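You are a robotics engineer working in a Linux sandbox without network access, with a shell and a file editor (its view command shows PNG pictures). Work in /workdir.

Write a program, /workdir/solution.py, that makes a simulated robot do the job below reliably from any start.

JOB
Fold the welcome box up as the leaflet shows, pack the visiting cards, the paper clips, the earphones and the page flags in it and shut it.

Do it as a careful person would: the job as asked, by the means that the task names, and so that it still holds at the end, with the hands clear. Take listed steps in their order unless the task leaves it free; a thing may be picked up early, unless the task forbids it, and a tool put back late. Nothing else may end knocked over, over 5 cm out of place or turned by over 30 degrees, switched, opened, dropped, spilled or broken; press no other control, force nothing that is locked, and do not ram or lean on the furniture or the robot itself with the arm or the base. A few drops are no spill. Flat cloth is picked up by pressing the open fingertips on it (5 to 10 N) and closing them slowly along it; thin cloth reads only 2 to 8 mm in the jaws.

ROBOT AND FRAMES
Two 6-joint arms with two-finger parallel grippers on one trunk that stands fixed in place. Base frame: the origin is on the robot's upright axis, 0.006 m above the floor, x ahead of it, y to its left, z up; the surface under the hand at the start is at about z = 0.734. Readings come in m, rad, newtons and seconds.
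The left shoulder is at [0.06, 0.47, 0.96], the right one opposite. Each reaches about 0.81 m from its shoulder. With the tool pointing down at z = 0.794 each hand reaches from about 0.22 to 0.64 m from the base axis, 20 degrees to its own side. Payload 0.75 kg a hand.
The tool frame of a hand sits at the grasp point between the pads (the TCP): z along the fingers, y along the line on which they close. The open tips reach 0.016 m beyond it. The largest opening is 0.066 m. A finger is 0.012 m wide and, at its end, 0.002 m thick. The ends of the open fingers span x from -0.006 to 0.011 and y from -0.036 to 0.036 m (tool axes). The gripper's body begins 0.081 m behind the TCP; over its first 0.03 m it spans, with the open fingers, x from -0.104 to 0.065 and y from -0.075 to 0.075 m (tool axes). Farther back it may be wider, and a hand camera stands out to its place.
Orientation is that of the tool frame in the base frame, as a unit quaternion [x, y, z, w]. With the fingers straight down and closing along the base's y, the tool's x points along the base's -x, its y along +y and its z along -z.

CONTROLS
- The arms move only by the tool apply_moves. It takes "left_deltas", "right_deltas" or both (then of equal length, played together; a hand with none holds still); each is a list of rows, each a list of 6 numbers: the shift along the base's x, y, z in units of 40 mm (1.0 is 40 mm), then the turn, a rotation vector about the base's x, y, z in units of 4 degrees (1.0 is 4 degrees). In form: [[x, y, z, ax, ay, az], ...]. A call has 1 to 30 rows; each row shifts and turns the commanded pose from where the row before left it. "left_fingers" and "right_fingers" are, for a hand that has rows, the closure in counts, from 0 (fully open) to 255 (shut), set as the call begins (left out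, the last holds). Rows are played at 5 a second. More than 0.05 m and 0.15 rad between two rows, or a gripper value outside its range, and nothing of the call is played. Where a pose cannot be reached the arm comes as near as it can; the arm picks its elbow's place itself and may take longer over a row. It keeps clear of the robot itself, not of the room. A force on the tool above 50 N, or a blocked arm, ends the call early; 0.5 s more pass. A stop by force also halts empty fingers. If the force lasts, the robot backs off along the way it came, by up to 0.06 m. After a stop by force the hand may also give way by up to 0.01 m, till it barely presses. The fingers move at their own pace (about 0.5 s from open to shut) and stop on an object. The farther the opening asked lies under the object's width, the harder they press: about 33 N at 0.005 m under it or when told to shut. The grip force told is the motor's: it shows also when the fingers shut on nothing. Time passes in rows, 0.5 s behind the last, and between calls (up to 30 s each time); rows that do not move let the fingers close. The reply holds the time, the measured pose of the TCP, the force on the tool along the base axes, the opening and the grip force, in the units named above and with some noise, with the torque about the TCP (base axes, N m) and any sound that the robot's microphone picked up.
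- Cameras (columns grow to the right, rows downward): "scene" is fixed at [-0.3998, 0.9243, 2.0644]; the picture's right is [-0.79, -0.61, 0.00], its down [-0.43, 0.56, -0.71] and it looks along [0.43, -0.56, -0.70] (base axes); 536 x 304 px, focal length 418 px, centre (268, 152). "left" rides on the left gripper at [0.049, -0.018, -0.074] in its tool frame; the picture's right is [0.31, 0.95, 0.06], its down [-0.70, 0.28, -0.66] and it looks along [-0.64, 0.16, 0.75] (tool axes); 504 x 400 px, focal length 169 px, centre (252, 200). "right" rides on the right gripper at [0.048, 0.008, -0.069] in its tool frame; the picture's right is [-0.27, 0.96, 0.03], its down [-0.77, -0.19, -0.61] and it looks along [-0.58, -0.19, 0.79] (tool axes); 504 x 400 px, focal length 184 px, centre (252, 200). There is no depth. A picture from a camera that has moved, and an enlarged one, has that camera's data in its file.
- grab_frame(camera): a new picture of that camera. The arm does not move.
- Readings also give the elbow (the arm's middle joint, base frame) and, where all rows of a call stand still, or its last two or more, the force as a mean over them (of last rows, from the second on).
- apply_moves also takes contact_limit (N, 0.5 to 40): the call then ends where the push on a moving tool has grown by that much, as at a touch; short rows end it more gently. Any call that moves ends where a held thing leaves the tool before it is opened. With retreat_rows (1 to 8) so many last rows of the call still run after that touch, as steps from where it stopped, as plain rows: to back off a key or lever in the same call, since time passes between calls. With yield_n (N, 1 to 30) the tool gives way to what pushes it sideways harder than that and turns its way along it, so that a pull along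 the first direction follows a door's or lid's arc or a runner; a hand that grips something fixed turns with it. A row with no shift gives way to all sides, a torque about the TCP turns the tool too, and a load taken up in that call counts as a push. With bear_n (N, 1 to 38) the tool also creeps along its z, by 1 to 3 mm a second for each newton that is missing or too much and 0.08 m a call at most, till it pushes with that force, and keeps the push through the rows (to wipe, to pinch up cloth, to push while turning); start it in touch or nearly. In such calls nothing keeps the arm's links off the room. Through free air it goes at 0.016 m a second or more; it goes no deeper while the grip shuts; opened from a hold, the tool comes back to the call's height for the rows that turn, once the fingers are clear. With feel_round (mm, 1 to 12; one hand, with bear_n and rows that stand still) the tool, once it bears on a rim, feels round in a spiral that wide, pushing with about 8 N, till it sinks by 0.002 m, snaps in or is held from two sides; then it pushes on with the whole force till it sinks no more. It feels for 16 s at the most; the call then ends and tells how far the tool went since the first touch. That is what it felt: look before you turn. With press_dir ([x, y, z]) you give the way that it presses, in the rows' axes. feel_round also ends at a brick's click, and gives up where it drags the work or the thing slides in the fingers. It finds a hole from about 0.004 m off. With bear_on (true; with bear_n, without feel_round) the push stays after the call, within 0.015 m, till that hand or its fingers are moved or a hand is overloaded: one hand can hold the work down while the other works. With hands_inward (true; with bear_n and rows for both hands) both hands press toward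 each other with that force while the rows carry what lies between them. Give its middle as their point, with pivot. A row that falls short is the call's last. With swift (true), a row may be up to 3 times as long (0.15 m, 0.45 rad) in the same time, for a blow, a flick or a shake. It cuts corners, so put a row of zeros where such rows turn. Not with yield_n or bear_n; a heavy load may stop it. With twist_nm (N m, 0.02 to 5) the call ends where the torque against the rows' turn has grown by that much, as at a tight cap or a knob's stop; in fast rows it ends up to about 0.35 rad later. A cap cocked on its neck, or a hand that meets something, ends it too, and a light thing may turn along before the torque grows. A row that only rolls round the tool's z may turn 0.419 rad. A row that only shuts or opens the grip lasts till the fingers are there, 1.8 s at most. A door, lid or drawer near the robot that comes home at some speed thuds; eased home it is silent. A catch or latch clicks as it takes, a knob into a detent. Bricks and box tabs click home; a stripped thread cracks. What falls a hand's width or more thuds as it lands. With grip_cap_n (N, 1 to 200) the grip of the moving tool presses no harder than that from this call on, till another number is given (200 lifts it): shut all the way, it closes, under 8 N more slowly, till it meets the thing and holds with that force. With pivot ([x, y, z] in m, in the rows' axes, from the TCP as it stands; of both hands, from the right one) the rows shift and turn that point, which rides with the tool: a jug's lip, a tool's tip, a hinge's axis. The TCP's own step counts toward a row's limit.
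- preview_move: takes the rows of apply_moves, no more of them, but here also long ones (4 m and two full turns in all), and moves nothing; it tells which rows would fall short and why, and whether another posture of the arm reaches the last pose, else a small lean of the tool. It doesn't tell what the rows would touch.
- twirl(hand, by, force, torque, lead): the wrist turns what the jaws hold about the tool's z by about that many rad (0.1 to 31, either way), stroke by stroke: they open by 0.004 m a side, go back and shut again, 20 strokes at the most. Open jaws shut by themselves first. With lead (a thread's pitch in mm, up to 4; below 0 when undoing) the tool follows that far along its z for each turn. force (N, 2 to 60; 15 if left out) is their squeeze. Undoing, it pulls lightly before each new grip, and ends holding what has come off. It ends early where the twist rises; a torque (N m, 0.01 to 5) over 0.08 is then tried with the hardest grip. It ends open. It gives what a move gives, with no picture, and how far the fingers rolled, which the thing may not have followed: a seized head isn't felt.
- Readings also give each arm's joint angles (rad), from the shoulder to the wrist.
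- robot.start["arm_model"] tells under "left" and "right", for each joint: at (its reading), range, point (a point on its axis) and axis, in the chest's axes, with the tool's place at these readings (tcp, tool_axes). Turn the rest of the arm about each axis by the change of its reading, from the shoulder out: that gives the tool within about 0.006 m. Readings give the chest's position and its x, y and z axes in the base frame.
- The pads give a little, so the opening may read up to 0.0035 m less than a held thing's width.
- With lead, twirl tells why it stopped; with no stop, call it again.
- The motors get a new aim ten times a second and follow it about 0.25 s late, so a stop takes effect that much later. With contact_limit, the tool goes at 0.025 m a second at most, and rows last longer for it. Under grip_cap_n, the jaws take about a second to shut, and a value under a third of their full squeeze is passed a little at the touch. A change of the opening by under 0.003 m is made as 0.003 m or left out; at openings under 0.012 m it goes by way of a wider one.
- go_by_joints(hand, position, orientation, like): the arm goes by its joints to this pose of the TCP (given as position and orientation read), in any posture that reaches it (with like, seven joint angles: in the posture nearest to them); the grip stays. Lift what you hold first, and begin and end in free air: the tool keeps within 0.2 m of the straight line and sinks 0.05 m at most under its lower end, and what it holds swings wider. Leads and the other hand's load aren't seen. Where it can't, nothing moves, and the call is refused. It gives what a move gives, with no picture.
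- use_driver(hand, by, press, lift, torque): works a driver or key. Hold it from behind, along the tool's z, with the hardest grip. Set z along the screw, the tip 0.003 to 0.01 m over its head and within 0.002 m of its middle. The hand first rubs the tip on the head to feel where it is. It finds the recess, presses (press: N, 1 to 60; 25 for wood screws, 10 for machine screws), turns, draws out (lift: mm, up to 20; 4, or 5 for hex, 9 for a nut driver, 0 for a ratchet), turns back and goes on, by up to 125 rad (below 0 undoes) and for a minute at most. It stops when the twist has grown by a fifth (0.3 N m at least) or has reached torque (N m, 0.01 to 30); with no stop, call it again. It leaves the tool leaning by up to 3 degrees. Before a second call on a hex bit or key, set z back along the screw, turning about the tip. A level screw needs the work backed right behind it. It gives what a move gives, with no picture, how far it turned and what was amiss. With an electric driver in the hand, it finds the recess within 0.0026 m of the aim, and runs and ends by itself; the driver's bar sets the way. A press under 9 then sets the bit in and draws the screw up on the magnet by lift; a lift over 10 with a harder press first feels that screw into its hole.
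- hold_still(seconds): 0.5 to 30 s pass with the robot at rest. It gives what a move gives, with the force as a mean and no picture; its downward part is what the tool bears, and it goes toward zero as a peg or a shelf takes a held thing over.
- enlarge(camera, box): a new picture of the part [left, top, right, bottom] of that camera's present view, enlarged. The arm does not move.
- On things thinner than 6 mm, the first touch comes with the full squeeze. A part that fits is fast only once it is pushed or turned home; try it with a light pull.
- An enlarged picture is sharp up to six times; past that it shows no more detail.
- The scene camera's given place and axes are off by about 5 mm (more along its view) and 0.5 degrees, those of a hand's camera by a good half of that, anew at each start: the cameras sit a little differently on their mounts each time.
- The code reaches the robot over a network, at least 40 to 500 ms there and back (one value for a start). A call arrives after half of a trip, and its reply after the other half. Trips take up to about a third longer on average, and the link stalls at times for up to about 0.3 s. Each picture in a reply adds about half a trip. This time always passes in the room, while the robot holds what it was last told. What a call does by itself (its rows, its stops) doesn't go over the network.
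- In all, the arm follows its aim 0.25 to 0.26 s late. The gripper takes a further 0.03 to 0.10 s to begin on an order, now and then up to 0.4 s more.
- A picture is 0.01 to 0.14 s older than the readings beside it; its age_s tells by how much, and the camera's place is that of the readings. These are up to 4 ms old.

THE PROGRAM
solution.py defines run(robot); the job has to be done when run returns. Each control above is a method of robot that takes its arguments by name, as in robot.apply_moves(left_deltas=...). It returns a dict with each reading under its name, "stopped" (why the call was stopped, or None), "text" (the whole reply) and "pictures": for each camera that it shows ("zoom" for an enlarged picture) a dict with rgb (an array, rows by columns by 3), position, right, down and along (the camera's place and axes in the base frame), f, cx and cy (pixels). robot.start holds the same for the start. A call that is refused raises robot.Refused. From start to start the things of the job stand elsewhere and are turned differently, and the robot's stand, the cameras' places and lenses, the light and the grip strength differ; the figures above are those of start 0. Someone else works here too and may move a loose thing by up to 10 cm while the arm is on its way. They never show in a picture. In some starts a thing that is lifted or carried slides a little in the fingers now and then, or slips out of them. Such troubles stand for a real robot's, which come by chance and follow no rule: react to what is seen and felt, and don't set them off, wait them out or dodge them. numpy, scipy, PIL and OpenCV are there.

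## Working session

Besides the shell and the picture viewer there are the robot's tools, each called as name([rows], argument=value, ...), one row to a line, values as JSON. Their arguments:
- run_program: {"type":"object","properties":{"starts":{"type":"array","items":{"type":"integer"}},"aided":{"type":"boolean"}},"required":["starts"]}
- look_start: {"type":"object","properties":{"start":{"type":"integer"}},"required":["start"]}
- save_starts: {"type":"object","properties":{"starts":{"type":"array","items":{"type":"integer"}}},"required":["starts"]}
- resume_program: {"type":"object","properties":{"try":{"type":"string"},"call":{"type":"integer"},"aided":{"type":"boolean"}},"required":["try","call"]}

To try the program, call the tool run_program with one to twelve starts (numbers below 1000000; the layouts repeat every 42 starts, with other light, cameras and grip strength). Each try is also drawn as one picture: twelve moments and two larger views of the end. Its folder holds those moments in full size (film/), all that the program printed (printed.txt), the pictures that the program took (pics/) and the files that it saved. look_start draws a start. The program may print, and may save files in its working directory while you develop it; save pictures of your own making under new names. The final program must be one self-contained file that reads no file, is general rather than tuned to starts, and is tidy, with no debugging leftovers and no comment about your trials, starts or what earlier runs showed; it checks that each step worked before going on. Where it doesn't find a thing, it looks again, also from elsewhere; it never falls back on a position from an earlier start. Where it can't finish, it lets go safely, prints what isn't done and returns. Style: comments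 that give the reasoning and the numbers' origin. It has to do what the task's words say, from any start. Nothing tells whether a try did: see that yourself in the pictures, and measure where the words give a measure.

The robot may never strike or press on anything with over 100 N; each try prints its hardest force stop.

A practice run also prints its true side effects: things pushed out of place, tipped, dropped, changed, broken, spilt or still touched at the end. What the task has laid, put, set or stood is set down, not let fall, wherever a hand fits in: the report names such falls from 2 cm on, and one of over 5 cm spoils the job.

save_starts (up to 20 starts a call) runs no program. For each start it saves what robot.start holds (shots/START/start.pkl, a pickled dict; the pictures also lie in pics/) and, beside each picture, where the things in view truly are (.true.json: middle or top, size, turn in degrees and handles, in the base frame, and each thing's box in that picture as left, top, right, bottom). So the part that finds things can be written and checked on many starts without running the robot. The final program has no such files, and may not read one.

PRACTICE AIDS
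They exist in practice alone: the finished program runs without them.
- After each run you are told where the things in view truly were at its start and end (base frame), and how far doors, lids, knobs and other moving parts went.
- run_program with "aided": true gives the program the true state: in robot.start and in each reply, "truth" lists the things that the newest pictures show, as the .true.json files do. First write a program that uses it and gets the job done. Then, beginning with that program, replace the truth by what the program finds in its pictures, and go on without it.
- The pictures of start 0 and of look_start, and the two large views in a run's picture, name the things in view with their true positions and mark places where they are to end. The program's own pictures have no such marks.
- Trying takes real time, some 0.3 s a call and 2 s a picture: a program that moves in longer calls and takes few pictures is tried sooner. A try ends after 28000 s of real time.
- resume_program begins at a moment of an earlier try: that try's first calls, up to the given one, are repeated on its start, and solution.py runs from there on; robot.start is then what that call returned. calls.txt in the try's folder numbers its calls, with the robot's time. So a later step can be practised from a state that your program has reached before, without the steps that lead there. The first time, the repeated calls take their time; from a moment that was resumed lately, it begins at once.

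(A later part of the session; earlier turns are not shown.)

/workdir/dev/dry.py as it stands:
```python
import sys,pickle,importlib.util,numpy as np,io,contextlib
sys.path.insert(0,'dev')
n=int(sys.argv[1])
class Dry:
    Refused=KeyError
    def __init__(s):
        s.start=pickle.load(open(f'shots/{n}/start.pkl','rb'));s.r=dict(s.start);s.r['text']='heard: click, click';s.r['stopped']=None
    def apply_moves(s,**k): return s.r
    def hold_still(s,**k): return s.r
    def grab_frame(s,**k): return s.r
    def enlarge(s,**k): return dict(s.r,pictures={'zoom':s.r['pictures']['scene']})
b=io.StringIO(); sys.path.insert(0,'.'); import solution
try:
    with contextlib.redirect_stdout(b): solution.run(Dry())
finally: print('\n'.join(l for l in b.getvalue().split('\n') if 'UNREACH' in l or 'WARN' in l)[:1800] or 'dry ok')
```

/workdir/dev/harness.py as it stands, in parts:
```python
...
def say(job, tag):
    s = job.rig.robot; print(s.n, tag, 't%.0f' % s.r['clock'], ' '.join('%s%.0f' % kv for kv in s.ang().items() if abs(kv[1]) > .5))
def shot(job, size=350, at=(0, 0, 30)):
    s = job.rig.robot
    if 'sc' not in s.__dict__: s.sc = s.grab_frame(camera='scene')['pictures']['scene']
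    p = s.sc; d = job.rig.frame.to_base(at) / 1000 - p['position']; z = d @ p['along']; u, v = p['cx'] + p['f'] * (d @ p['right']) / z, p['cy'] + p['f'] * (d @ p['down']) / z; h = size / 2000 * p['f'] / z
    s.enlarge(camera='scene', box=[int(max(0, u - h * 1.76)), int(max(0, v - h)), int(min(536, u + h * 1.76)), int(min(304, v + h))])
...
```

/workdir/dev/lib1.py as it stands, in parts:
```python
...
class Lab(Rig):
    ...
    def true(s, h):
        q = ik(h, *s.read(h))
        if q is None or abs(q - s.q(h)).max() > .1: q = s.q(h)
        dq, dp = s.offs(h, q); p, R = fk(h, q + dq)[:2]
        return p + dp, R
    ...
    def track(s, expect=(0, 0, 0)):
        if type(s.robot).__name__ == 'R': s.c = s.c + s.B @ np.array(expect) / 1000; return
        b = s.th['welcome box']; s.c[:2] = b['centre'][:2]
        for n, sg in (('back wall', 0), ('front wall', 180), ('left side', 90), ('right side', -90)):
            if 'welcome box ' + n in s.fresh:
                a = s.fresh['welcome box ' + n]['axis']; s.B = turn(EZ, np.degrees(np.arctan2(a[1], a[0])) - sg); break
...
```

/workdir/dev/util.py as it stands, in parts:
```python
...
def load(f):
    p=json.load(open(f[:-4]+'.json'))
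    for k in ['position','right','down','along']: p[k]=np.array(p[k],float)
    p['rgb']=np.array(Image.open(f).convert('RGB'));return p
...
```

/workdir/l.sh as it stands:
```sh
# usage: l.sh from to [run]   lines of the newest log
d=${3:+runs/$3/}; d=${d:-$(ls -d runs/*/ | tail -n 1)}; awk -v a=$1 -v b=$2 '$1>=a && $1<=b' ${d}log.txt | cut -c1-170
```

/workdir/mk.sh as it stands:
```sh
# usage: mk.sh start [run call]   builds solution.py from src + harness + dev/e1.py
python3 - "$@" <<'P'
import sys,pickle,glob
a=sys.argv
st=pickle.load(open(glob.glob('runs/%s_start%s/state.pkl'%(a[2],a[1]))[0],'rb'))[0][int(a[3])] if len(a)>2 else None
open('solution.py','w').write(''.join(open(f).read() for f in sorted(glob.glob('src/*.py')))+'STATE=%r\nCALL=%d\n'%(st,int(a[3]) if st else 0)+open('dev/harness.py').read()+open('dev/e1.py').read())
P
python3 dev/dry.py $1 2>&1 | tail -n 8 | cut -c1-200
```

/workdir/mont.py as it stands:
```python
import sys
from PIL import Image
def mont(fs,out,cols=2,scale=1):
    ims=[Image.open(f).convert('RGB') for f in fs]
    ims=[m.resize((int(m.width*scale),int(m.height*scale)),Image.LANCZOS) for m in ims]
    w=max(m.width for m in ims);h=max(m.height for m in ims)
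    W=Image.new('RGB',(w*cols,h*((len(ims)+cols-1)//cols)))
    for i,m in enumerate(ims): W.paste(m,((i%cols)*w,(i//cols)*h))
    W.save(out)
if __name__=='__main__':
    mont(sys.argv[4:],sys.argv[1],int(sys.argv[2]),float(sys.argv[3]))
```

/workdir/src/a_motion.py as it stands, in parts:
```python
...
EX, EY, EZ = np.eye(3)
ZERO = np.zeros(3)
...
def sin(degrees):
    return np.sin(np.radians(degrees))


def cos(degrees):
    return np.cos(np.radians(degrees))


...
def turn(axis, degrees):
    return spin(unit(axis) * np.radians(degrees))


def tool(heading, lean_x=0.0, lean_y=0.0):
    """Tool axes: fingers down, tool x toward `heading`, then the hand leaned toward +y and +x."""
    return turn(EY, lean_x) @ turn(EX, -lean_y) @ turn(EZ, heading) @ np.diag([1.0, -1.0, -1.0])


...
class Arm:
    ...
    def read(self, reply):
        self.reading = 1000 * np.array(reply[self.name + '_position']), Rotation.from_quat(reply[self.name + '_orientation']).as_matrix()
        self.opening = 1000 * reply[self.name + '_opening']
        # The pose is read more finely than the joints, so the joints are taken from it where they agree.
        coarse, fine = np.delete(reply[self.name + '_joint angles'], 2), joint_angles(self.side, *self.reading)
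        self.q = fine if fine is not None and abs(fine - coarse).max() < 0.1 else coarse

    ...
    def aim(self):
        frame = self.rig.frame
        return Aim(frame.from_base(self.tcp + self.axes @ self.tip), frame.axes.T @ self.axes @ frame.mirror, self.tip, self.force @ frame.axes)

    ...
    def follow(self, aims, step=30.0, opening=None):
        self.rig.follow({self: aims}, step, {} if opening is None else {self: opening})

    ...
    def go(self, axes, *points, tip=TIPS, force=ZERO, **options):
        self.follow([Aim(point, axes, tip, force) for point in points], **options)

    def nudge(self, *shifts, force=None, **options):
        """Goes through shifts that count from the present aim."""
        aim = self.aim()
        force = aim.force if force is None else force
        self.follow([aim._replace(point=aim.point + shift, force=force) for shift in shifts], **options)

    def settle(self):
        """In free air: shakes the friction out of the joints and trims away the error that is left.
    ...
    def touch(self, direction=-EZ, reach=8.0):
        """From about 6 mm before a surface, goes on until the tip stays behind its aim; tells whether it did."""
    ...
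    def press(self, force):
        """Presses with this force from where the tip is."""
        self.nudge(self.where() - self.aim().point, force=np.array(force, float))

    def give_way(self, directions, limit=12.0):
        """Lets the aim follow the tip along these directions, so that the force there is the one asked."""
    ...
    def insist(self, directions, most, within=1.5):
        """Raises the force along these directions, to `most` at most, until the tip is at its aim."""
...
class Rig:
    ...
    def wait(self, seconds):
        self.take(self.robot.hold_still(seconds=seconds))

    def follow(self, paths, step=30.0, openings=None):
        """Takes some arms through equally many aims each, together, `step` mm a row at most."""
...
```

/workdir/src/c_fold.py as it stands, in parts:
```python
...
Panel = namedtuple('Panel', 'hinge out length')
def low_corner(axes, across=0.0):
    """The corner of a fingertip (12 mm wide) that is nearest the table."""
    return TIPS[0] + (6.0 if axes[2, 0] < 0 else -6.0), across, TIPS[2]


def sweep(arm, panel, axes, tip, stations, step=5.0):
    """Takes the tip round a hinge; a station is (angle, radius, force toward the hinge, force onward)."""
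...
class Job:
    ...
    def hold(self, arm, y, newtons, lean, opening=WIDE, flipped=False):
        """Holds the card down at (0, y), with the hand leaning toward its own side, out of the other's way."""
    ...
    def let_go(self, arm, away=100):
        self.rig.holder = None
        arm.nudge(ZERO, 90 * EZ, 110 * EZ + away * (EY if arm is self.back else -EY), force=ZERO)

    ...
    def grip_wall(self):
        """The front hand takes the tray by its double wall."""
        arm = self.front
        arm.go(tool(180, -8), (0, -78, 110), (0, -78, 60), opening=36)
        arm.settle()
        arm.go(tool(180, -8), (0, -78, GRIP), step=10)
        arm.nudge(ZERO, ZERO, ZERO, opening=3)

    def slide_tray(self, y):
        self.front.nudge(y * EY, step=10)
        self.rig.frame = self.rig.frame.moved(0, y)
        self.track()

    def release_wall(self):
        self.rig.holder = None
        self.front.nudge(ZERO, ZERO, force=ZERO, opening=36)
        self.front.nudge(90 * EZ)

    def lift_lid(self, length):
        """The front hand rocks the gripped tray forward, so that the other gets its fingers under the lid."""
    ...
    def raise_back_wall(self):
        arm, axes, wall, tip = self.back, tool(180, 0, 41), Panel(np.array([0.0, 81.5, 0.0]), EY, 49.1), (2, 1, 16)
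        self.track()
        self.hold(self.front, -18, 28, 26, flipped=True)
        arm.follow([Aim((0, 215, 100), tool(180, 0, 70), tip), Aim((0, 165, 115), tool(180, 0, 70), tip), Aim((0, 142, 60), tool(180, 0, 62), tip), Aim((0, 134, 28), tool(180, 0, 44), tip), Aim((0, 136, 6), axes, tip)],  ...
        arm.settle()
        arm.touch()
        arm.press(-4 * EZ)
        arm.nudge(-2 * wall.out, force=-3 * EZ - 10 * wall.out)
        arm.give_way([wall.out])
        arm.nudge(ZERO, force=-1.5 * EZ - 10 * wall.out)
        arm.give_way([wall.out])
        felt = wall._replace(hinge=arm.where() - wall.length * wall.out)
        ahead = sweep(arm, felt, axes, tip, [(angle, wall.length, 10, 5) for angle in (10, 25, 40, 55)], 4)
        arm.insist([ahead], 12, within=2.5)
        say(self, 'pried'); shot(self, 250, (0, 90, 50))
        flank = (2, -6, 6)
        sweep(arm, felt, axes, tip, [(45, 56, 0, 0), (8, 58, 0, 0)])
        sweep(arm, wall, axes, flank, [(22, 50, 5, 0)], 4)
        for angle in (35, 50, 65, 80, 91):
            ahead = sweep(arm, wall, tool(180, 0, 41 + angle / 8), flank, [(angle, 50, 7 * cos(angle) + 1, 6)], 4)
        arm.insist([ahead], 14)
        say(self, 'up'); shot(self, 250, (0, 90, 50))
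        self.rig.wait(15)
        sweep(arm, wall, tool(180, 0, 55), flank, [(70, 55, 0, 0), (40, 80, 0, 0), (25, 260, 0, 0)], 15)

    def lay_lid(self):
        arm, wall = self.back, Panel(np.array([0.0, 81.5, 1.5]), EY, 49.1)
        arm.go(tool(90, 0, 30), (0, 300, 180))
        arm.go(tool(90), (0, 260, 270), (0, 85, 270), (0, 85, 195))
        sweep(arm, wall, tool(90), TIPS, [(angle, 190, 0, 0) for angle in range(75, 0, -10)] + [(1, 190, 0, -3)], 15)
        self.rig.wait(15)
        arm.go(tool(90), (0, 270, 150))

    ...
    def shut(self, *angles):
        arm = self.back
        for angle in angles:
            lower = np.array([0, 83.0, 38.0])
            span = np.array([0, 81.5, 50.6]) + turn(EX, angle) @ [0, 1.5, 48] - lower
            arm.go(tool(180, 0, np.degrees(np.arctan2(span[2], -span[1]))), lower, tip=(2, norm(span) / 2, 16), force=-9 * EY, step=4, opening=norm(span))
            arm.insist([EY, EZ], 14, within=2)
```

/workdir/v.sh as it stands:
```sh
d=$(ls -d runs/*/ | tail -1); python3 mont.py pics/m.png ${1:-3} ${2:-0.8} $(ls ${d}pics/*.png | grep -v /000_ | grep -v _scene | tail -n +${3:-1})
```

```bash
cd /workdir && sh l.sh 279 380 | grep -v -e settle -e hold.touch; sh v.sh 3 0.8
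```

```text
311 experiment.lift_lid L 0,344,97.1 e0,-1,2 F3,1,-3 w0.0 LS89 RS89 LB86 RB87 FW90 WT84 IW96 LID8 RW96 FL100 box0,0,0 
312 experiment.lift_lid R -1,-86,14.7 e-1,0,-1 F-5,-5,-1 RB86 WT85 BW-2 LID16 FL99 box-1,-8,0 tilt26 
313 experiment.lift_lid L -1,253,56.3 e-1,-1,1 F4,-1,-4 LW97 
314 experiment.lift_lid R 1,-77,16.5 e1,1,2 F5,6,-3 LID28 box1,1,0 
315 lift_lid.release_wall R 1,-77,16.6 e1,1,2 F-1,-1,-1 w35.6 FW89 WT84 IW95 
316 lift_lid.release_wall R 1,-77,104.8 e1,1,-0 F0,1,4  
317 raise_back_wall.hold R 0,-18,9.6 e0,0,1 F0,-1,-3 w65.6  box0,0,0 
322 hold.press R -2,-17,-0.4 e-1,-1,-0 f0,0,-28 F-5,-4,-14  box0,0,0 
323 experiment.raise_back_wall L 0,136,13.2 e0,0,7 F5,-4,-4 BW4 LID83 
324 experiment.raise_back_wall L 1,137,6.1 e1,1,0 F4,-4,-3  
326 raise_back_wall.touch L 1,136,-1.1 e1,0,2 F5,-7,-8 LID82 
327 raise_back_wall.touch L 1,136,-1.2 e1,0,4 F6,-9,-12  
328 raise_back_wall.press L 1,137,-1.1 e0,0,0 f0,0,-4 F0,1,2  
329 experiment.raise_back_wall L -3,131,-1.2 e-4,-3,-0 f0,-10,-3 F4,-12,-4 LID85 
330 raise_back_wall.give_way L -3,131,-1.3 e-4,0,-0 f0,-10,-3 F6,-17,-9  
331 experiment.raise_back_wall L -3,131,-1.3 e-4,0,-0 f0,-10,-2 F6,-16,-4  
332 experiment.raise_back_wall L -8,106,37.4 e-5,-5,-2 f0,-10,-5 F-1,-4,5 LB87 RB87 BW63 LID34 
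333 raise_back_wall.insist L -8,106,37.1 e-5,-4,-2 f0,-8,-6 F-1,-4,4 BW62 box-1,0,0 
334 raise_back_wall.insist L -8,106,37.1 e-5,-4,-2 f0,-7,-7 F-1,-1,2  
335 raise_back_wall.insist L -8,106,36.8 e-5,-4,-2 f0,-6,-8 F-1,-1,1  
336 raise_back_wall.shot grab_frame scene
337 raise_back_wall.shot enlarge scene
338 experiment.raise_back_wall L -2,140,7.1 e1,0,0 F0,1,-2 LB86 BW35 LID45 
339 experiment.raise_back_wall L -6,122,19.0 e-6,-6,0 f0,-5,-2 F3,-5,-3 BW38 LID52 
340 experiment.raise_back_wall L -8,111,34.0 e-8,-11,5 f0,-9,1 F-7,3,7 BW52 LID35 
341 experiment.raise_back_wall L -8,105,39.3 e-8,-9,1 f0,-8,-0 F-2,-1,6 LB87 BW61 LID33 
342 experiment.raise_back_wall L -8,98,43.8 e-8,-5,-2 f0,-7,-1 F4,-7,-1 LB88 RB88 BW73 
343 experiment.raise_back_wall L -6,88,48.9 e-6,-3,-0 f0,-6,-1 F7,-12,-6 LB90 RB90 BW90 
344 experiment.raise_back_wall L -2,87,45.0 e-2,6,-5 f0,-6,-1 F8,-18,-6 LB91 RB91 BW91 box0,0,0 
345 raise_back_wall.insist L -2,87,45.0 e-2,6,-5 f0,-9,-1 F5,-19,-4 LB92 RB92 
346 raise_back_wall.insist L -2,87,45.0 e-2,6,-5 f0,-12,-1 F8,-23,-4 LB94 RB94 
347 raise_back_wall.insist L -2,87,45.0 e-2,6,-5 f0,-14,-1 F6,-24,-5 LB100 RB100 box0,-1,0 
348 raise_back_wall.shot enlarge scene
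349 experiment.raise_back_wall LB110 RB110 
350 experiment.raise_back_wall L 1,317,110.1 e1,0,0 F-3,1,5 LB86 RB87 BW48 LID32 
351 experiment.shot enlarge scene
```

```bash
cd /workdir
cat > dev/e1.py <<'E'
def experiment(job):
    R, L = job.front, job.back
    job.let_go(R, 100); job.track()
    R.go(tool(180, 0, -30), (0, -150, 130))
    R.go(tool(270, 0, -40), (0, -130, 100), (0, -95, 28), tip=(-4, 0, 16), opening=66); R.settle(); R.go(tool(270, 0, -40), (0, -83.5, 28), tip=(-4, 0, 16), step=3); job.rig.holder = R
    shot(job, 350, (0, 50, 70)); job.track()
    L.go(tool(180, 0, 60), (0, 320, 120), (0, 200, 42), (0, 125, 38), tip=(2, 30, 16), opening=60); L.settle()
    job.shut(30, 42, 54, 66, 74); say(job, 'half'); shot(job, 250, (0, 0, 50)); job.shut(82, 90, 94); say(job, 'shut'); shot(job, 250, (0, 0, 50))
    job.rig.wait(10)
    L.nudge(ZERO, 20 * EY + 20 * EZ, 150 * EY + 100 * EZ, force=ZERO, step=8); say(job, 'free'); shot(job, 250, (0, 0, 50))
E
sh mk.sh 16 040 351
```

```text
dry ok
```

resume_program(try="040_start16", call=351, aided=true)

```text
start 16: the program ran to its end; ended at 830 s after 58 calls; force stops 0; side effects: welcome front is still touched; picture: runs/041_start16/film.png
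truly, at the start (base frame, m): welcome box middle [0.366, -0.017, 0.749], turned -2.0 degrees; visiting cards middle [0.567, 0.383, 0.758], turned -18.0 degrees; welcome box inside top [0.366, -0.015, 0.751], turned -2.0 degrees; paper clips middle [0.58, -0.365, 0.757], turned 79.0 degrees; earphones middle [0.421, -0.372, 0.759], turned 132.0 degrees; page flags middle [0.61, 0.256, 0.756], turned 101.0 degrees; welcome box back wall middle [0.371, 0.089, 0.749], turned to -0.0 degrees (shut 90.0, open 0.0); welcome box left back ear middle [0.26, 0.093, 0.749], turned to 0.0 degrees (shut 90.0, open 0.0); welcome box lid middle [0.375, 0.19, 0.749], turned to 0.0 degrees (shut 90.0, open 0.0); welcome box left lid wing middle [0.274, 0.197, 0.749], turned to 0.0 degrees (shut 90.0, open 0.0); welcome box left side middle [0.255, -0.013, 0.749], turned to 0.0 degrees (shut 90.0, open 0.0); welcome box right back ear middle [0.482, 0.084, 0.749], turned to 0.0 degrees (shut 90.0, open 0.0); welcome box right lid wing middle [0.476, 0.189, 0.749], turned to 0.0 degrees (shut 90.0, open 0.0); welcome box lid flap middle [0.379, 0.286, 0.749], turned to 0.0 degrees (shut 90.0, open 0.0); welcome box inner wall middle [0.36, -0.179, 0.749], turned to 0.0 degrees (shut 90.0, open 0.0); welcome box wall top middle [0.361, -0.151, 0.749], turned to -0.0 degrees (shut 90.0, open 0.0)
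truly, at the end (base frame, m): welcome box middle [0.398, 0.005, 0.749], turned 4.0 degrees; visiting cards middle [0.567, 0.383, 0.758], turned -18.0 degrees; welcome box inside top [0.398, 0.007, 0.751], turned 4.0 degrees; paper clips middle [0.58, -0.365, 0.757], turned 79.0 degrees; earphones middle [0.421, -0.372, 0.759], turned 132.0 degrees; page flags middle [0.61, 0.256, 0.756], turned 101.0 degrees; welcome box wall top middle [0.404, -0.073, 0.799], turned to 83.5 degrees (shut 90.0, open 0.0); welcome box front wall middle [0.404, -0.076, 0.774], turned to 89.4 degrees (shut 90.0, open 0.0); welcome box inner wall middle [0.404, -0.069, 0.775], turned to 95.6 degrees (shut 90.0, open 0.0); welcome box left front ear middle [0.347, -0.077, 0.774], turned to 89.6 degrees (shut 90.0, open 0.0); welcome box lid middle [0.39, 0.115, 0.864], turned to 40.8 degrees (shut 90.0, open 0.0); welcome box left side middle [0.312, -0.001, 0.774], turned to 89.2 degrees (shut 90.0, open 0.0); welcome box lid flap middle [0.391, 0.093, 0.936], turned to 99.4 degrees (shut 90.0, open 0.0); welcome box right side middle [0.485, 0.012, 0.774], turned to 89.2 degrees (shut 90.0, open 0.0); welcome box left lid wing middle [0.312, 0.091, 0.866], turned to 96.7 degrees (shut 90.0, open 0.0); welcome box right lid wing middle [0.471, 0.103, 0.866], turned to 95.8 degrees (shut 90.0, open 0.0)
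truly, parts that move: welcome box back wall turns from 90 (shut) to 0 (open) degrees: -0 at the start, -0 to 91.3 on the way, 90.5 at the end; welcome box left back ear turns from 90 (shut) to 0 (open) degrees: 0 at the start, 0 to 110 on the way, 90 at the end; welcome box lid turns from 90 (shut) to 0 (open) degrees: 0 at the start, 0 to 89.9 on the way, 40.8 at the end; welcome box left lid wing turns from 90 (shut) to 0 (open) degrees: 0 at the start, 0 to 96.9 on the way, 96.7 at the end; welcome box left side turns from 90 (shut) to 0 (open) degrees: 0 at the start, 0 to 89.2 on the way, 89.2 at the end; welcome box right back ear turns from 90 (shut) to 0 (open) degrees: 0 at the start, 0 to 110 on the way, 90 at the end; welcome box right lid wing turns from 90 (shut) to 0 (open) degrees: 0 at the start, 0 to 95.9 on the way, 95.8 at the end; welcome box lid flap turns from 90 (shut) to 0 (open) degrees: 0 at the start, 0 to 99.6 on the way, 99.4 at the end
386 half t797 LS89 RS89 LF90 LB90 RB90 FW90 WT84 IW96 BW90 LID73 LW97 RW96 FL100
405 shut t813 LS89 RS89 LF90 LB90 RB90 FW90 WT84 IW96 BW90 LID90 LW97 RW96 FL99
408 free t829 LS89 RS89 LF90 LB90 RB90 FW89 WT84 IW96 BW90 LID41 LW97 RW96 FL99
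```

```bash
cd /workdir && sh l.sh 279 480 | grep -v -e settle -e hold.touch; sh v.sh 2 1.0
```

```text
352 experiment.let_go R -1,-117,110.5 e-1,-2,1 F-6,-4,2 LS89 RS89 LF90 LB86 RB87 FW89 WT84 IW96 BW48 LID31 RW96 FL100 box-3,-2,0 
353 run.experiment R -1,-150,130.2 e-1,0,0 F-7,-3,0  box0,0,0 
354 run.experiment R -2,-96,28.6 e-2,-1,1 F4,3,-2 w65.6  
356 run.experiment R -1,-84,28.5 e-1,0,0 F5,3,-2  
357 experiment.shot grab_frame scene
358 experiment.shot enlarge scene
359 run.experiment L -1,125,38.7 e-1,0,1 F4,-3,-3 w59.6 LB87 BW62 LID40 LW97 box1,-1,0 
361 experiment.shut L -1,82,41.2 e-1,-1,3 f0,-9,0 F4,-13,-5 w60.0 LF91 LB90 RB90 FW90 BW90 LID41 box2,-1,0 
362 shut.insist L -1,81,40.2 e-1,-2,2 f0,-10,-2 F4,-15,-7  
363 shut.insist L -1,82,39.6 e-1,-1,2 f0,-10,-3 F3,-13,-6  
364 shut.insist L -1,82,39.1 e-1,-1,1 f0,-9,-4 F3,-10,-6  
365 experiment.shut L -3,81,39.6 e-3,-2,2 f0,-9,0 F1,-10,5 w60.0  box3,0,0 tilt2 
366 shut.insist L -3,81,39.7 e-3,-2,2 f0,-7,0 F1,-9,4  
367 shut.insist L -1,80,40.4 e-1,-3,2 f0,-4,1 F0,-4,5  box5,0,0 tilt2 
368 shut.insist L -2,81,39.9 e-2,-2,2 f0,-2,1 F3,-3,4 LF90 LID42 
369 shut.insist L 0,81,39.9 e0,-2,2 f0,0,1 F-2,-3,2  box6,0,0 tilt2 
370 shut.insist L 2,82,40.1 e2,-1,2 f0,1,0 F1,0,2 BW88 box7,-2,0 tilt1 
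371 shut.insist L 2,82,40.0 e2,-1,2 f0,0,-2 F-2,-1,2 LB89 RB89 box8,-2,0 
372 experiment.shut L -3,81,38.8 e-3,-2,1 f0,-9,0 F0,-9,4 w57.2 LF91 LB90 RB90 BW90 LID52 box4,-1,0 tilt1 
373 experiment.shut L -2,81,37.8 e-2,-2,-0 f0,-9,0 F4,-12,-2 w57.6 LID64 box4,-1,0 
374 shut.insist L -1,81,38.2 e-1,-2,0 f0,-7,2 F5,-10,-1  box5,0,0 
375 shut.insist L 0,80,39.2 e0,-3,1 f0,-4,3 F4,-8,-1  box6,-1,0 tilt1 
376 shut.insist L 0,80,39.8 e0,-3,2 f0,-2,4 F0,-4,-0 LID63 box7,-2,0 tilt1 
377 shut.insist L 2,81,39.7 e2,-2,2 f0,1,4 F3,-4,0 LF90 LID64 box7,-1,0 tilt1 
378 shut.insist L 3,81,39.8 e3,-2,2 f0,2,4 F1,-2,-1 LID62 box8,-2,0 
379 shut.insist L 3,82,39.8 e3,-1,2 f0,3,3 F1,-2,-1 FW89 LID63 box9,-2,-1 
380 experiment.shut L 2,80,40.1 e2,-3,2 f0,-9,0 F4,-14,-4 w54.4 LF91 FW90 LID69 box8,-3,0 
381 shut.insist L 2,80,40.1 e2,-3,2 f0,-8,-1 F5,-14,-5  
382 shut.insist L 2,80,40.1 e2,-3,2 f0,-7,-2 F4,-13,-5  
383 shut.insist L 2,80,40.1 e2,-3,2 f0,-5,-3 F3,-10,-6  
384 shut.insist L 2,80,40.1 e2,-3,2 f0,-4,-4 F3,-8,-8  
385 shut.insist L 2,81,39.6 e2,-2,2 f0,-3,-4 F1,-5,-6 LID70 
386 shut.insist L 1,82,37.2 e1,-1,-1 f0,-2,-5 F2,-5,-4 LF90 LID73 box7,-1,0 
387 experiment.shot enlarge scene
388 experiment.shut L 4,80,39.2 e4,-3,1 f0,-9,0 F5,-16,-2 w54.4 LF91 LID80 box11,-1,-1 tilt1 
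389 shut.insist L 3,81,39.4 e3,-2,1 f0,-8,0 F5,-14,-1  box10,-1,0 tilt1 
390 shut.insist L 3,81,38.5 e3,-2,1 f0,-6,-0 F5,-13,-2  
391 shut.insist L 3,80,38.6 e3,-3,1 f0,-5,0 F4,-9,-2  
392 shut.insist L 1,80,39.3 e1,-3,1 f0,-3,1 F6,-9,-2  box9,-1,0 tilt1 
393 shut.insist L 1,80,39.5 e1,-3,1 f0,-2,1 F4,-6,-2 LF90 box8,-2,0 tilt1 
394 shut.insist L 1,81,39.3 e1,-2,1 f0,0,1 F3,-5,-1  box8,-1,0 tilt1 
395 experiment.shut L 6,80,39.3 e6,-3,1 f0,-9,0 F6,-17,-1 w52.0 LF91 LID87 box12,-2,-1 tilt1 
396 shut.insist L 5,80,39.1 e5,-3,1 f0,-8,-0 F5,-15,-2 LF90 box12,-2,0 tilt1 
397 shut.insist L 5,81,38.7 e5,-2,1 f0,-7,-0 F5,-14,-2 LID88 box12,-1,0 tilt1 
398 shut.insist L 5,81,38.6 e5,-2,1 f0,-6,-0 F1,-6,-2  box12,-1,0 
399 experiment.shut L 6,80,41.6 e6,-3,4 f0,-9,0 F7,-19,-4 w51.6 LID89 box13,-1,0 tilt2 
400 shut.insist L 6,80,40.1 e6,-3,2 f0,-8,-3 F4,-18,-6  box13,-2,0 tilt1 
401 shut.insist L 6,80,38.8 e6,-3,1 f0,-7,-4 F4,-14,-5  box13,-2,0 
402 shut.insist L 6,80,38.8 e6,-3,1 f0,-6,-3 F1,-9,-7  
403 shut.insist L 6,80,38.8 e6,-3,1 f0,-4,-3 F2,-7,-4  
404 shut.insist L 4,81,39.1 e4,-2,1 f0,-3,-3 F3,-8,-4 LID90 box11,-2,0 
405 shut.insist L 4,81,39.1 e4,-2,1 f0,-2,-3 F1,-4,-5 FL99 
406 experiment.shot enlarge scene
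407 run.experiment  
408 run.experiment L 0,234,138.0 e0,1,0 F-5,5,1 FW89 LID41 box8,-1,0 
409 experiment.shot enlarge scene
```

View /workdir/pics/m.png

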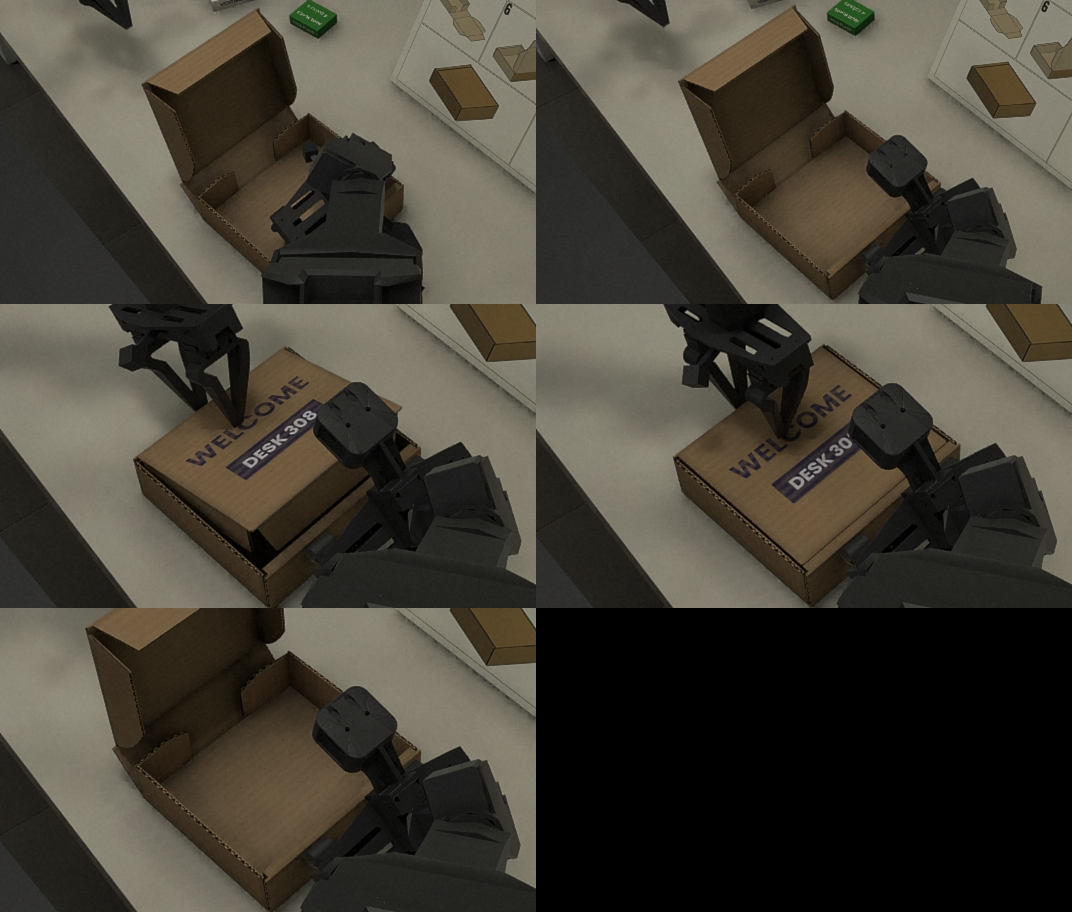

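```bash
cd /workdir
cat > dev/e1.py <<'E'
def experiment(job):
    R, L = job.front, job.back
    for f in (6, 10, 16, 24):
        a = L.aim(); L.follow([a._replace(axes=turn(EX, 2) @ a.axes, force=np.array([0, -8., -f]))]); say(job, 'press %d' % f)
    shot(job, 250, (0, 0, 50)); job.rig.wait(30)
    L.nudge(ZERO, force=-10 * EZ); job.let_go(R, 100); say(job, 'R away')
    L.nudge(ZERO, 20 * EY + 20 * EZ, 150 * EY + 100 * EZ, force=ZERO, step=3); say(job, 'free'); shot(job, 250, (0, 0, 50))
E
sh mk.sh 16 041 405
```

```text
dry ok
```

resume_program(try="041_start16", call=405, aided=true)

```text
start 16: the program ran to its end; ended at 867 s after 13 calls; force stops 0; side effects: none; picture: runs/042_start16/film.png
truly, at the start (base frame, m): welcome box middle [0.366, -0.017, 0.749], turned -2.0 degrees; visiting cards middle [0.567, 0.383, 0.758], turned -18.0 degrees; welcome box inside top [0.366, -0.015, 0.751], turned -2.0 degrees; paper clips middle [0.58, -0.365, 0.757], turned 79.0 degrees; earphones middle [0.421, -0.372, 0.759], turned 132.0 degrees; page flags middle [0.61, 0.256, 0.756], turned 101.0 degrees; welcome box back wall middle [0.371, 0.089, 0.749], turned to -0.0 degrees (shut 90.0, open 0.0); welcome box left back ear middle [0.26, 0.093, 0.749], turned to 0.0 degrees (shut 90.0, open 0.0); welcome box lid middle [0.375, 0.19, 0.749], turned to 0.0 degrees (shut 90.0, open 0.0); welcome box left lid wing middle [0.274, 0.197, 0.749], turned to 0.0 degrees (shut 90.0, open 0.0); welcome box left side middle [0.255, -0.013, 0.749], turned to 0.0 degrees (shut 90.0, open 0.0); welcome box right back ear middle [0.482, 0.084, 0.749], turned to 0.0 degrees (shut 90.0, open 0.0); welcome box right lid wing middle [0.476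, 0.189, 0.749], turned to 0.0 degrees (shut 90.0, open 0.0); welcome box lid flap middle [0.379, 0.286, 0.749], turned to 0.0 degrees (shut 90.0, open 0.0); welcome box inner wall middle [0.36, -0.179, 0.749], turned to 0.0 degrees (shut 90.0, open 0.0); welcome box wall top middle [0.361, -0.151, 0.749], turned to -0.0 degrees (shut 90.0, open 0.0)
truly, at the end (base frame, m): welcome box middle [0.397, 0.008, 0.749], turned 4.0 degrees; visiting cards middle [0.567, 0.383, 0.758], turned -18.0 degrees; welcome box inside top [0.397, 0.01, 0.751], turned 4.0 degrees; paper clips middle [0.58, -0.365, 0.757], turned 79.0 degrees; earphones middle [0.421, -0.372, 0.759], turned 132.0 degrees; page flags middle [0.61, 0.256, 0.756], turned 101.0 degrees; welcome box lid middle [0.389, 0.112, 0.864], turned to 44.5 degrees (shut 90.0, open 0.0); welcome box lid flap middle [0.391, 0.084, 0.934], turned to 99.5 degrees (shut 90.0, open 0.0); welcome box left lid wing middle [0.311, 0.087, 0.865], turned to 96.8 degrees (shut 90.0, open 0.0); welcome box right lid wing middle [0.47, 0.099, 0.865], turned to 95.8 degrees (shut 90.0, open 0.0); welcome box wall top middle [0.403, -0.07, 0.799], turned to 83.5 degrees (shut 90.0, open 0.0); welcome box front wall middle [0.403, -0.073, 0.774], turned to 89.4 degrees (shut 90.0, open 0.0); welcome box back wall middle [0.39, 0.105, 0.769], turned to 51.6 degrees (shut 90.0, open 0.0); welcome box inner wall middle [0.403, -0.066, 0.775], turned to 95.6 degrees (shut 90.0, open 0.0); welcome box left back ear middle [0.332, 0.083, 0.774], turned to 86.8 degrees (shut 90.0, open 0.0); welcome box right back ear middle [0.45, 0.092, 0.774], turned to 86.8 degrees (shut 90.0, open 0.0)
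truly, parts that move: welcome box back wall turns from 90 (shut) to 0 (open) degrees: -0 at the start, -0 to 90.6 on the way, 51.6 at the end; welcome box left back ear turns from 90 (shut) to 0 (open) degrees: 0 at the start, 0 to 90.7 on the way, 86.8 at the end; welcome box lid turns from 90 (shut) to 0 (open) degrees: 0 at the start, 0 to 92.5 on the way, 44.5 at the end; welcome box left lid wing turns from 90 (shut) to 0 (open) degrees: 0 at the start, 0 to 96.8 on the way, 96.8 at the end; welcome box left side turns from 90 (shut) to 0 (open) degrees: 0 at the start, 0 to 89.6 on the way, 89.6 at the end; welcome box right back ear turns from 90 (shut) to 0 (open) degrees: 0 at the start, 0 to 90.2 on the way, 86.8 at the end; welcome box right lid wing turns from 90 (shut) to 0 (open) degrees: 0 at the start, 0 to 95.9 on the way, 95.8 at the end; welcome box lid flap turns from 90 (shut) to 0 (open) degrees: 0 at the start, 0 to 103.9 on the way, 99.5 at the end
406 press 6 t814 LS89 LB90 RB90 FW90 WT84 IW96 BW90 LID91 LW97 FL99
407 press 10 t815 LS89 LB90 RB90 FW90 WT84 IW96 BW90 LID92 LW97 FL100
408 press 16 t816 LS90 LB90 RB90 FW90 WT84 IW96 BW91 LID92 LW97 FL100
409 press 24 t817 LS90 LB90 RB90 FW90 WT84 IW96 BW91 LID92 LW97 FL100
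414 R away t852 LS90 RS90 LB91 RB90 FW89 WT84 IW96 BW90 LID92 LW97 FL104
417 free t867 LS90 RS90 LB87 RB90 FW89 WT84 IW96 BW52 LID44 LW97 FL100
```

```bash
cd /workdir && sh l.sh 279 480 | grep -v -e settle -e hold.touch; sh v.sh 2 1.0; python3 -c "
import json
t=json.load(open('shots/16/pics/000_scene.true.json'))
t=t['things'] if isinstance(t,dict) else t
for x in t:
    if x['name'] in('welcome box','welcome box lid','welcome box lid flap','welcome box inside','welcome box inner wall'): print(x)
"
```

```text
406 run.experiment L 4,81,38.7 e4,-2,1 f0,-8,-6 F5,-17,-8 LS89 LB90 RB90 FW90 WT84 IW96 BW90 LID91 LW97 FL99 box11,-2,0 
407 run.experiment L 4,80,39.3 e4,-3,1 f0,-8,-10 F7,-19,-15 LID92 FL100 box12,-2,0 
408 run.experiment L 5,81,40.8 e5,-2,3 f0,-8,-16 F9,-23,-22 LS90 BW91 
409 run.experiment L 5,80,42.7 e5,-3,5 f0,-8,-24 F11,-27,-30  
410 experiment.shot grab_frame scene
411 experiment.shot enlarge scene
412 run.experiment RS90 LB91 FL104 box13,-3,-1 
413 run.experiment L 6,79,43.0 e6,-4,5 f0,0,-10 F2,-5,-15 BW90 
414 experiment.let_go R 0,-183,140.2 e0,0,2 F-7,-2,2 FW89 
415 run.experiment L 1,144,82.4 e1,-89,-56 F-4,7,2 LB88 BW61 LID53 FL100 box7,2,0 
416 run.experiment L -1,221,129.1 e-1,-12,-9 F-5,6,2 LB87 BW52 LID44 
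417 run.experiment L -1,233,137.3 e-1,0,-1 F-5,5,2  
418 experiment.shot enlarge scene
{'name': 'welcome box', 'centre': [0.366, -0.017, 0.749], 'size': [0.173, 0.163, 0.003], 'yaw': -2.0, 'tilt': 0, 'foot_top_z': [0.748, 0.751], 'box': [200, 173, 274, 221]}
{'name': 'welcome box inside', 'top': [0.366, -0.015, 0.751], 'size': [0.146, 0.126], 'yaw': -2.0}
{'name': 'welcome box lid', 'centre': [0.375, 0.19, 0.749], 'moves': 'turns', 'axis': [1.0, -0.04, 0.0], 'pivot': [0.372, 0.113, 0.749], 'now': 0.0, 'shut_open': [90.0, 0.0], 'box': [171, 132, 221, 180]}
{'name': 'welcome box lid flap', 'centre': [0.379, 0.286, 0.749], 'handles': [[0.379, 0.299, 0.749]], 'moves': 'turns', 'axis': [1.0, -0.04, 0.0], 'pivot': [0.378, 0.266, 0.749], 'now': 0.0, 'shut_open': [90.0, 0.0], 'box': [170, 127, 208, 152]}
{'name': 'welcome box inner wall', 'centre': [0.36, -0.179, 0.749], 'handles': [[0.359, -0.195, 0.749]], 'moves': 'turns', 'axis': [-1.0, 0.04, 0.0], 'pivot': [0.361, -0.154, 0.749], 'now': 0.0, 'shut_open': [90.0, 0.0], 'box': [259, 207, 294, 239]}
```

```bash
cd /workdir
sh l.sh 215 269 034_start16 | grep -v -e settle -e touch -e give_way -e insist | cut -c1-120
```

```text
215 fold.pry L 121,251,-0.0 e0,4,2 f-8,0,-2 F-19,5,4 RW2 
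216 fold.pry L 111,252,25.6 e-4,1,4 f-9,0,0 F-15,3,2 RW42 
222 fold.pry L 129,250,3.6 e0,-1,0 F7,-4,-2 RW20 
226 fold_lid_panels.fold L 100,249,25.3 e-2,-2,3 f-4,0,2 F-12,4,4 RW61 
227 fold_lid_panels.fold L 50,250,13.3 e-2,-1,2 f-1,0,-3 F-3,1,-5 RW158 
228 fold_lid_panels.fold RW160 
229 fold_lid_panels.fold L 87,251,49.3 e-2,0,1 F7,-4,-1 RW96 
230 fold_lid_panels.fold L 95,252,90.8 e-1,0,1 F1,0,3  
231 experiment.fold_lid_panels L -1,379,150.7 e-1,-1,1 F-5,4,0  box0,0,0 
232 fold.pry L -127,249,7.4 e-1,1,1 F-2,1,-2 w66.0  
237 pry.press L -126,250,-1.5 e0,0,0 f0,0,-4 F-2,6,2  
238 fold.pry L -121,252,-1.3 e4,2,0 f8,0,-4 F9,-4,-7  
240 fold.pry L -120,252,-1.4 e0,2,0 f8,0,-2 F12,-9,-8  
241 fold.pry L -116,251,18.5 e-2,0,-2 f9,0,0 F12,-2,5 LW29 box0,-1,-1 
243 fold.pry L -128,251,2.6 e0,0,1 F-2,2,-2 LW12 
246 fold_lid_panels.fold L -113,253,16.8 e-11,1,-4 f4,0,2 F13,-5,4 LW35 
247 fold_lid_panels.fold L -50,250,11.0 e0,-2,1 f1,0,-3 F6,-3,-6 LW160 
248 fold_lid_panels.fold LW162 
249 fold_lid_panels.fold L -87,252,47.0 e1,0,-0 F-4,5,4 LW97 
250 fold_lid_panels.fold L -94,252,87.9 e0,1,-1 F-1,-1,3  
251 experiment.fold_lid_panels L 1,380,150.3 e1,0,0 F2,0,4  box0,0,0 
252 fold.pry L 0,329,6.2 e0,1,0 F-1,1,-3 w66.0  
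255 pry.press L -1,329,-0.8 e0,0,-0 f0,0,-4 F-4,3,2  
256 fold.pry L -3,325,-0.9 e-2,-2,-0 f0,-8,-4 F8,-13,-9  
258 fold.pry L -3,325,-1.1 e-2,0,-0 f0,-8,-2 F7,-13,-10  
259 fold.pry L -3,320,18.0 e0,2,-3 f0,-9,0 F4,-13,4 FL28 
261 fold.pry L -2,333,3.1 e1,0,1 F0,1,-3 FL12 
263 fold_lid_panels.fold L -4,317,18.3 e-1,11,-3 f0,-4,2 F7,-15,0 FL36 
264 fold_lid_panels.fold L -2,254,9.3 e1,1,-1 f0,-1,-3 F3,-6,-5 FL165 
265 fold_lid_panels.fold FL166 box0,1,0 
266 fold_lid_panels.fold L -3,291,47.8 e0,0,-0 F-5,5,3 FL100 
267 fold_lid_panels.fold L -3,298,88.0 e0,0,-1 F1,0,5  
268 experiment.fold_lid_panels L 2,381,149.8 e2,1,-0 F-5,4,2  box0,0,0 
269 experiment.shot enlarge scene
```

```bash
cd /workdir && python3 - <<'P'
s=open('src/c_fold.py').read()
a=s.index("        ahead = sweep(arm, felt, axes, tip, [(angle, wall.length, 10, 5)"); b=s.index("    def lay_lid(self):")
s=s[:a]+'''        sweep(arm, felt, axes, tip, [(angle, wall.length, 10 - angle / 15, 5) for angle in (10, 25, 40, 55, 70, 84)], 4)
        say(self, 'up')
        self.rig.wait(15)
        sweep(arm, wall, tool(180, 0, 55), tip, [(70, 52, 0, 0), (35, 65, 0, 0), (25, 260, 0, 0)], 15)

'''+s[b:]
s=s.replace("            arm.insist([EY, EZ], 14, within=2)\n","").replace("force=-9 * EY, step=4","force=(0, -7, -3), step=4")
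open('src/c_fold.py','w').write(s)
open('dev/e1.py','w').write('''def experiment(job):
    job.rig.robot.n += 1; L, R = job.back, job.front; job.track()
    panel = Panel(np.array([0, 283., -1]), EY, 42); axes = tool(180, 0, 14); tip = low_corner(axes, 33)
    sweep(L, panel, axes, tip, [(4, 37, 3, 0), (15, 37, 5, 3), (30, 35, 4, 4), (45, 32, 1, 4)], 4)
    sweep(L, panel, axes, tip, [(a, 32, 0, 3) for a in (60, 75, 90, 105, 120, 130)]); job.rig.wait(15)
    sweep(L, panel, axes, tip, [(110, 36, 0, 0), (90, 42, 0, 0), (70, 50, 0, 0), (80, 90, 0, 0)], 10); say(job, 'flap')
    L.go(tool(180), (0, 480, 170))
    job.let_go(R, 60); R.go(tool(180, 0, -20), (0, 30, 150)); job.track(); job.grip_wall(); job.slide_tray(100)
    job.release_wall(); job.hold(R, -18, 28, 26, flipped=True)
    for sx in (1, -1):
        ax = tool(90, 0, 28 if sx > 0 else 20)
        P = lambda a, r=46, z=28: (sx * (88 - r * sin(a)), 78 + r * cos(a), z)
        L.go(ax, P(35, 46, 130), P(35), opening=0); L.settle()
        L.go(ax, *[P(a) for a in (60, 80, 100, 115, 128, 138)], step=6)
        job.rig.wait(10)
        L.go(ax, P(110), P(80), P(55), P(55, 46, 130), step=12)
    L.go(tool(180, 0, 30), (0, 330, 170))
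    job.let_go(R, 60); R.go(tool(180, 0, -20), (0, -78, 150)); job.track(); job.grip_wall()
    job.track(); job.lift_lid(154); job.raise_back_wall(); job.let_go(R, 100); job.track(); say(job, 'raised')
    R.go(tool(180, 0, -30), (0, -150, 130))
    ax = tool(270, 0, -40); tip = (-4, 0, 16)
    R.go(ax, (0, -90, 120), (0, -70, 66), tip=tip, opening=66); R.settle(); R.touch(); R.press(-18 * EZ); R.give_way([EZ]); job.rig.holder = R
    shot(job, 350, (0, 50, 70)); job.track()
    L.go(tool(180, 0, 60), (0, 320, 120), (0, 200, 42), (0, 125, 38), tip=(2, 30, 16), opening=60); L.settle()
    job.shut(30, 42, 54, 66, 74, 80); say(job, 'half'); shot(job, 250, (0, 0, 50))
    job.rig.holder = None; R.nudge(ZERO, 3 * EZ, 3 * EZ - 30 * EY, force=ZERO, step=2); say(job, 'R off'); shot(job, 250, (0, 0, 50))
    job.shut(86, 90, 94, 98); say(job, 'shut'); shot(job, 250, (0, 0, 50))
    L.nudge(ZERO, 20 * EY + 20 * EZ, 150 * EY + 100 * EZ, force=ZERO, step=8); say(job, 'free'); shot(job, 250, (0, 0, 50))
''')
P
sh mk.sh 16 034 261
```

```text
dry ok
```

resume_program(try="034_start16", call=262, aided=true)

```text
start 16: the program ran to its end; ended at 780 s after 92 calls; force stops 0; side effects: none; picture: runs/043_start16/film.png
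truly, at the start (base frame, m): welcome box middle [0.366, -0.017, 0.749], turned -2.0 degrees; visiting cards middle [0.567, 0.383, 0.758], turned -18.0 degrees; welcome box inside top [0.366, -0.015, 0.751], turned -2.0 degrees; paper clips middle [0.58, -0.365, 0.757], turned 79.0 degrees; earphones middle [0.421, -0.372, 0.759], turned 132.0 degrees; page flags middle [0.61, 0.256, 0.756], turned 101.0 degrees; welcome box back wall middle [0.371, 0.089, 0.749], turned to -0.0 degrees (shut 90.0, open 0.0); welcome box left back ear middle [0.26, 0.093, 0.749], turned to 0.0 degrees (shut 90.0, open 0.0); welcome box lid middle [0.375, 0.19, 0.749], turned to 0.0 degrees (shut 90.0, open 0.0); welcome box left lid wing middle [0.274, 0.197, 0.749], turned to 0.0 degrees (shut 90.0, open 0.0); welcome box left side middle [0.255, -0.013, 0.749], turned to 0.0 degrees (shut 90.0, open 0.0); welcome box right back ear middle [0.482, 0.084, 0.749], turned to 0.0 degrees (shut 90.0, open 0.0); welcome box right lid wing middle [0.476, 0.189, 0.749], turned to 0.0 degrees (shut 90.0, open 0.0); welcome box lid flap middle [0.379, 0.286, 0.749], turned to 0.0 degrees (shut 90.0, open 0.0); welcome box inner wall middle [0.36, -0.179, 0.749], turned to 0.0 degrees (shut 90.0, open 0.0); welcome box wall top middle [0.361, -0.151, 0.749], turned to -0.0 degrees (shut 90.0, open 0.0)
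truly, at the end (base frame, m): welcome box middle [0.398, 0.01, 0.749], turned 5.0 degrees; visiting cards middle [0.567, 0.383, 0.758], turned -18.0 degrees; welcome box inside top [0.397, 0.012, 0.751], turned 5.0 degrees; paper clips middle [0.58, -0.365, 0.757], turned 79.0 degrees; earphones middle [0.421, -0.372, 0.759], turned 132.0 degrees; page flags middle [0.61, 0.256, 0.756], turned 101.0 degrees; welcome box wall top middle [0.404, -0.068, 0.799], turned to 84.6 degrees (shut 90.0, open 0.0); welcome box front wall middle [0.404, -0.072, 0.774], turned to 89.4 degrees (shut 90.0, open 0.0); welcome box inner wall middle [0.404, -0.064, 0.775], turned to 94.5 degrees (shut 90.0, open 0.0); welcome box left front ear middle [0.346, -0.073, 0.774], turned to 89.6 degrees (shut 90.0, open 0.0); welcome box right front ear middle [0.461, -0.063, 0.774], turned to 89.6 degrees (shut 90.0, open 0.0); welcome box lid middle [0.387, 0.135, 0.862], turned to 32.3 degrees (shut 90.0, open 0.0); welcome box lid flap middle [0.388, 0.13, 0.948], turned to 66.2 degrees (shut 90.0, open 0.0); welcome box left lid wing middle [0.309, 0.111, 0.868], turned to 96.4 degrees (shut 90.0, open 0.0); welcome box right lid wing middle [0.469, 0.124, 0.868], turned to 95.6 degrees (shut 90.0, open 0.0); welcome box left side middle [0.311, 0.003, 0.774], turned to 89.0 degrees (shut 90.0, open 0.0)
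truly, parts that move: welcome box back wall turns from 90 (shut) to 0 (open) degrees: -0 at the start, -0 to 91 on the way, 90.5 at the end; welcome box left back ear turns from 90 (shut) to 0 (open) degrees: 0 at the start, -6.2 to 145.4 on the way, 90.1 at the end; welcome box lid turns from 90 (shut) to 0 (open) degrees: 0 at the start, -3.1 to 124.3 on the way, 32.3 at the end; welcome box left lid wing turns from 90 (shut) to 0 (open) degrees: 0 at the start, 0 to 161.5 on the way, 96.4 at the end; welcome box left side turns from 90 (shut) to 0 (open) degrees: 0 at the start, 0 to 137.5 on the way, 89 at the end; welcome box right back ear turns from 90 (shut) to 0 (open) degrees: 0 at the start, -5.3 to 149.5 on the way, 90.1 at the end; welcome box right lid wing turns from 90 (shut) to 0 (open) degrees: 0 at the start, 0 to 159.9 on the way, 95.6 at the end; welcome box lid flap turns from 90 (shut) to 0 (open) degrees: 0 at the start, -1.4 to 135.9 on the way, 66.2 at the end
266 flap t561 LS89 RS89 LB72 RB71 IW95 LW97 RW96 FL81
323 up t711 LS89 RS89 LF90 RF90 LB90 RB90 FW89 WT84 IW95 BW90 LID34 LW97 RW96 FL81
326 raised t735 LS89 RS89 LF90 RF90 LB87 RB89 FW89 WT84 IW95 BW48 LID31 LW97 RW96 FL81
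344 half t764 LS89 RS89 LF91 RF91 LB101 RB101 FW90 WT84 IW95 BW91 LID63 LW97 RW96 FL96
346 R off t770 LS89 RS89 LF90 RF90 LB90 RB90 FW89 WT85 IW94 BW90 LID70 LW97 RW96 FL70
351 shut t773 LS89 RS89 LF90 RF90 LB90 RB90 FW89 WT85 IW94 BW90 LID72 LW97 RW96 FL57
353 free t780 LS89 RS89 LF90 RF90 LB90 RB90 FW89 WT85 IW94 BW90 LID32 LW96 RW96 FL66
```

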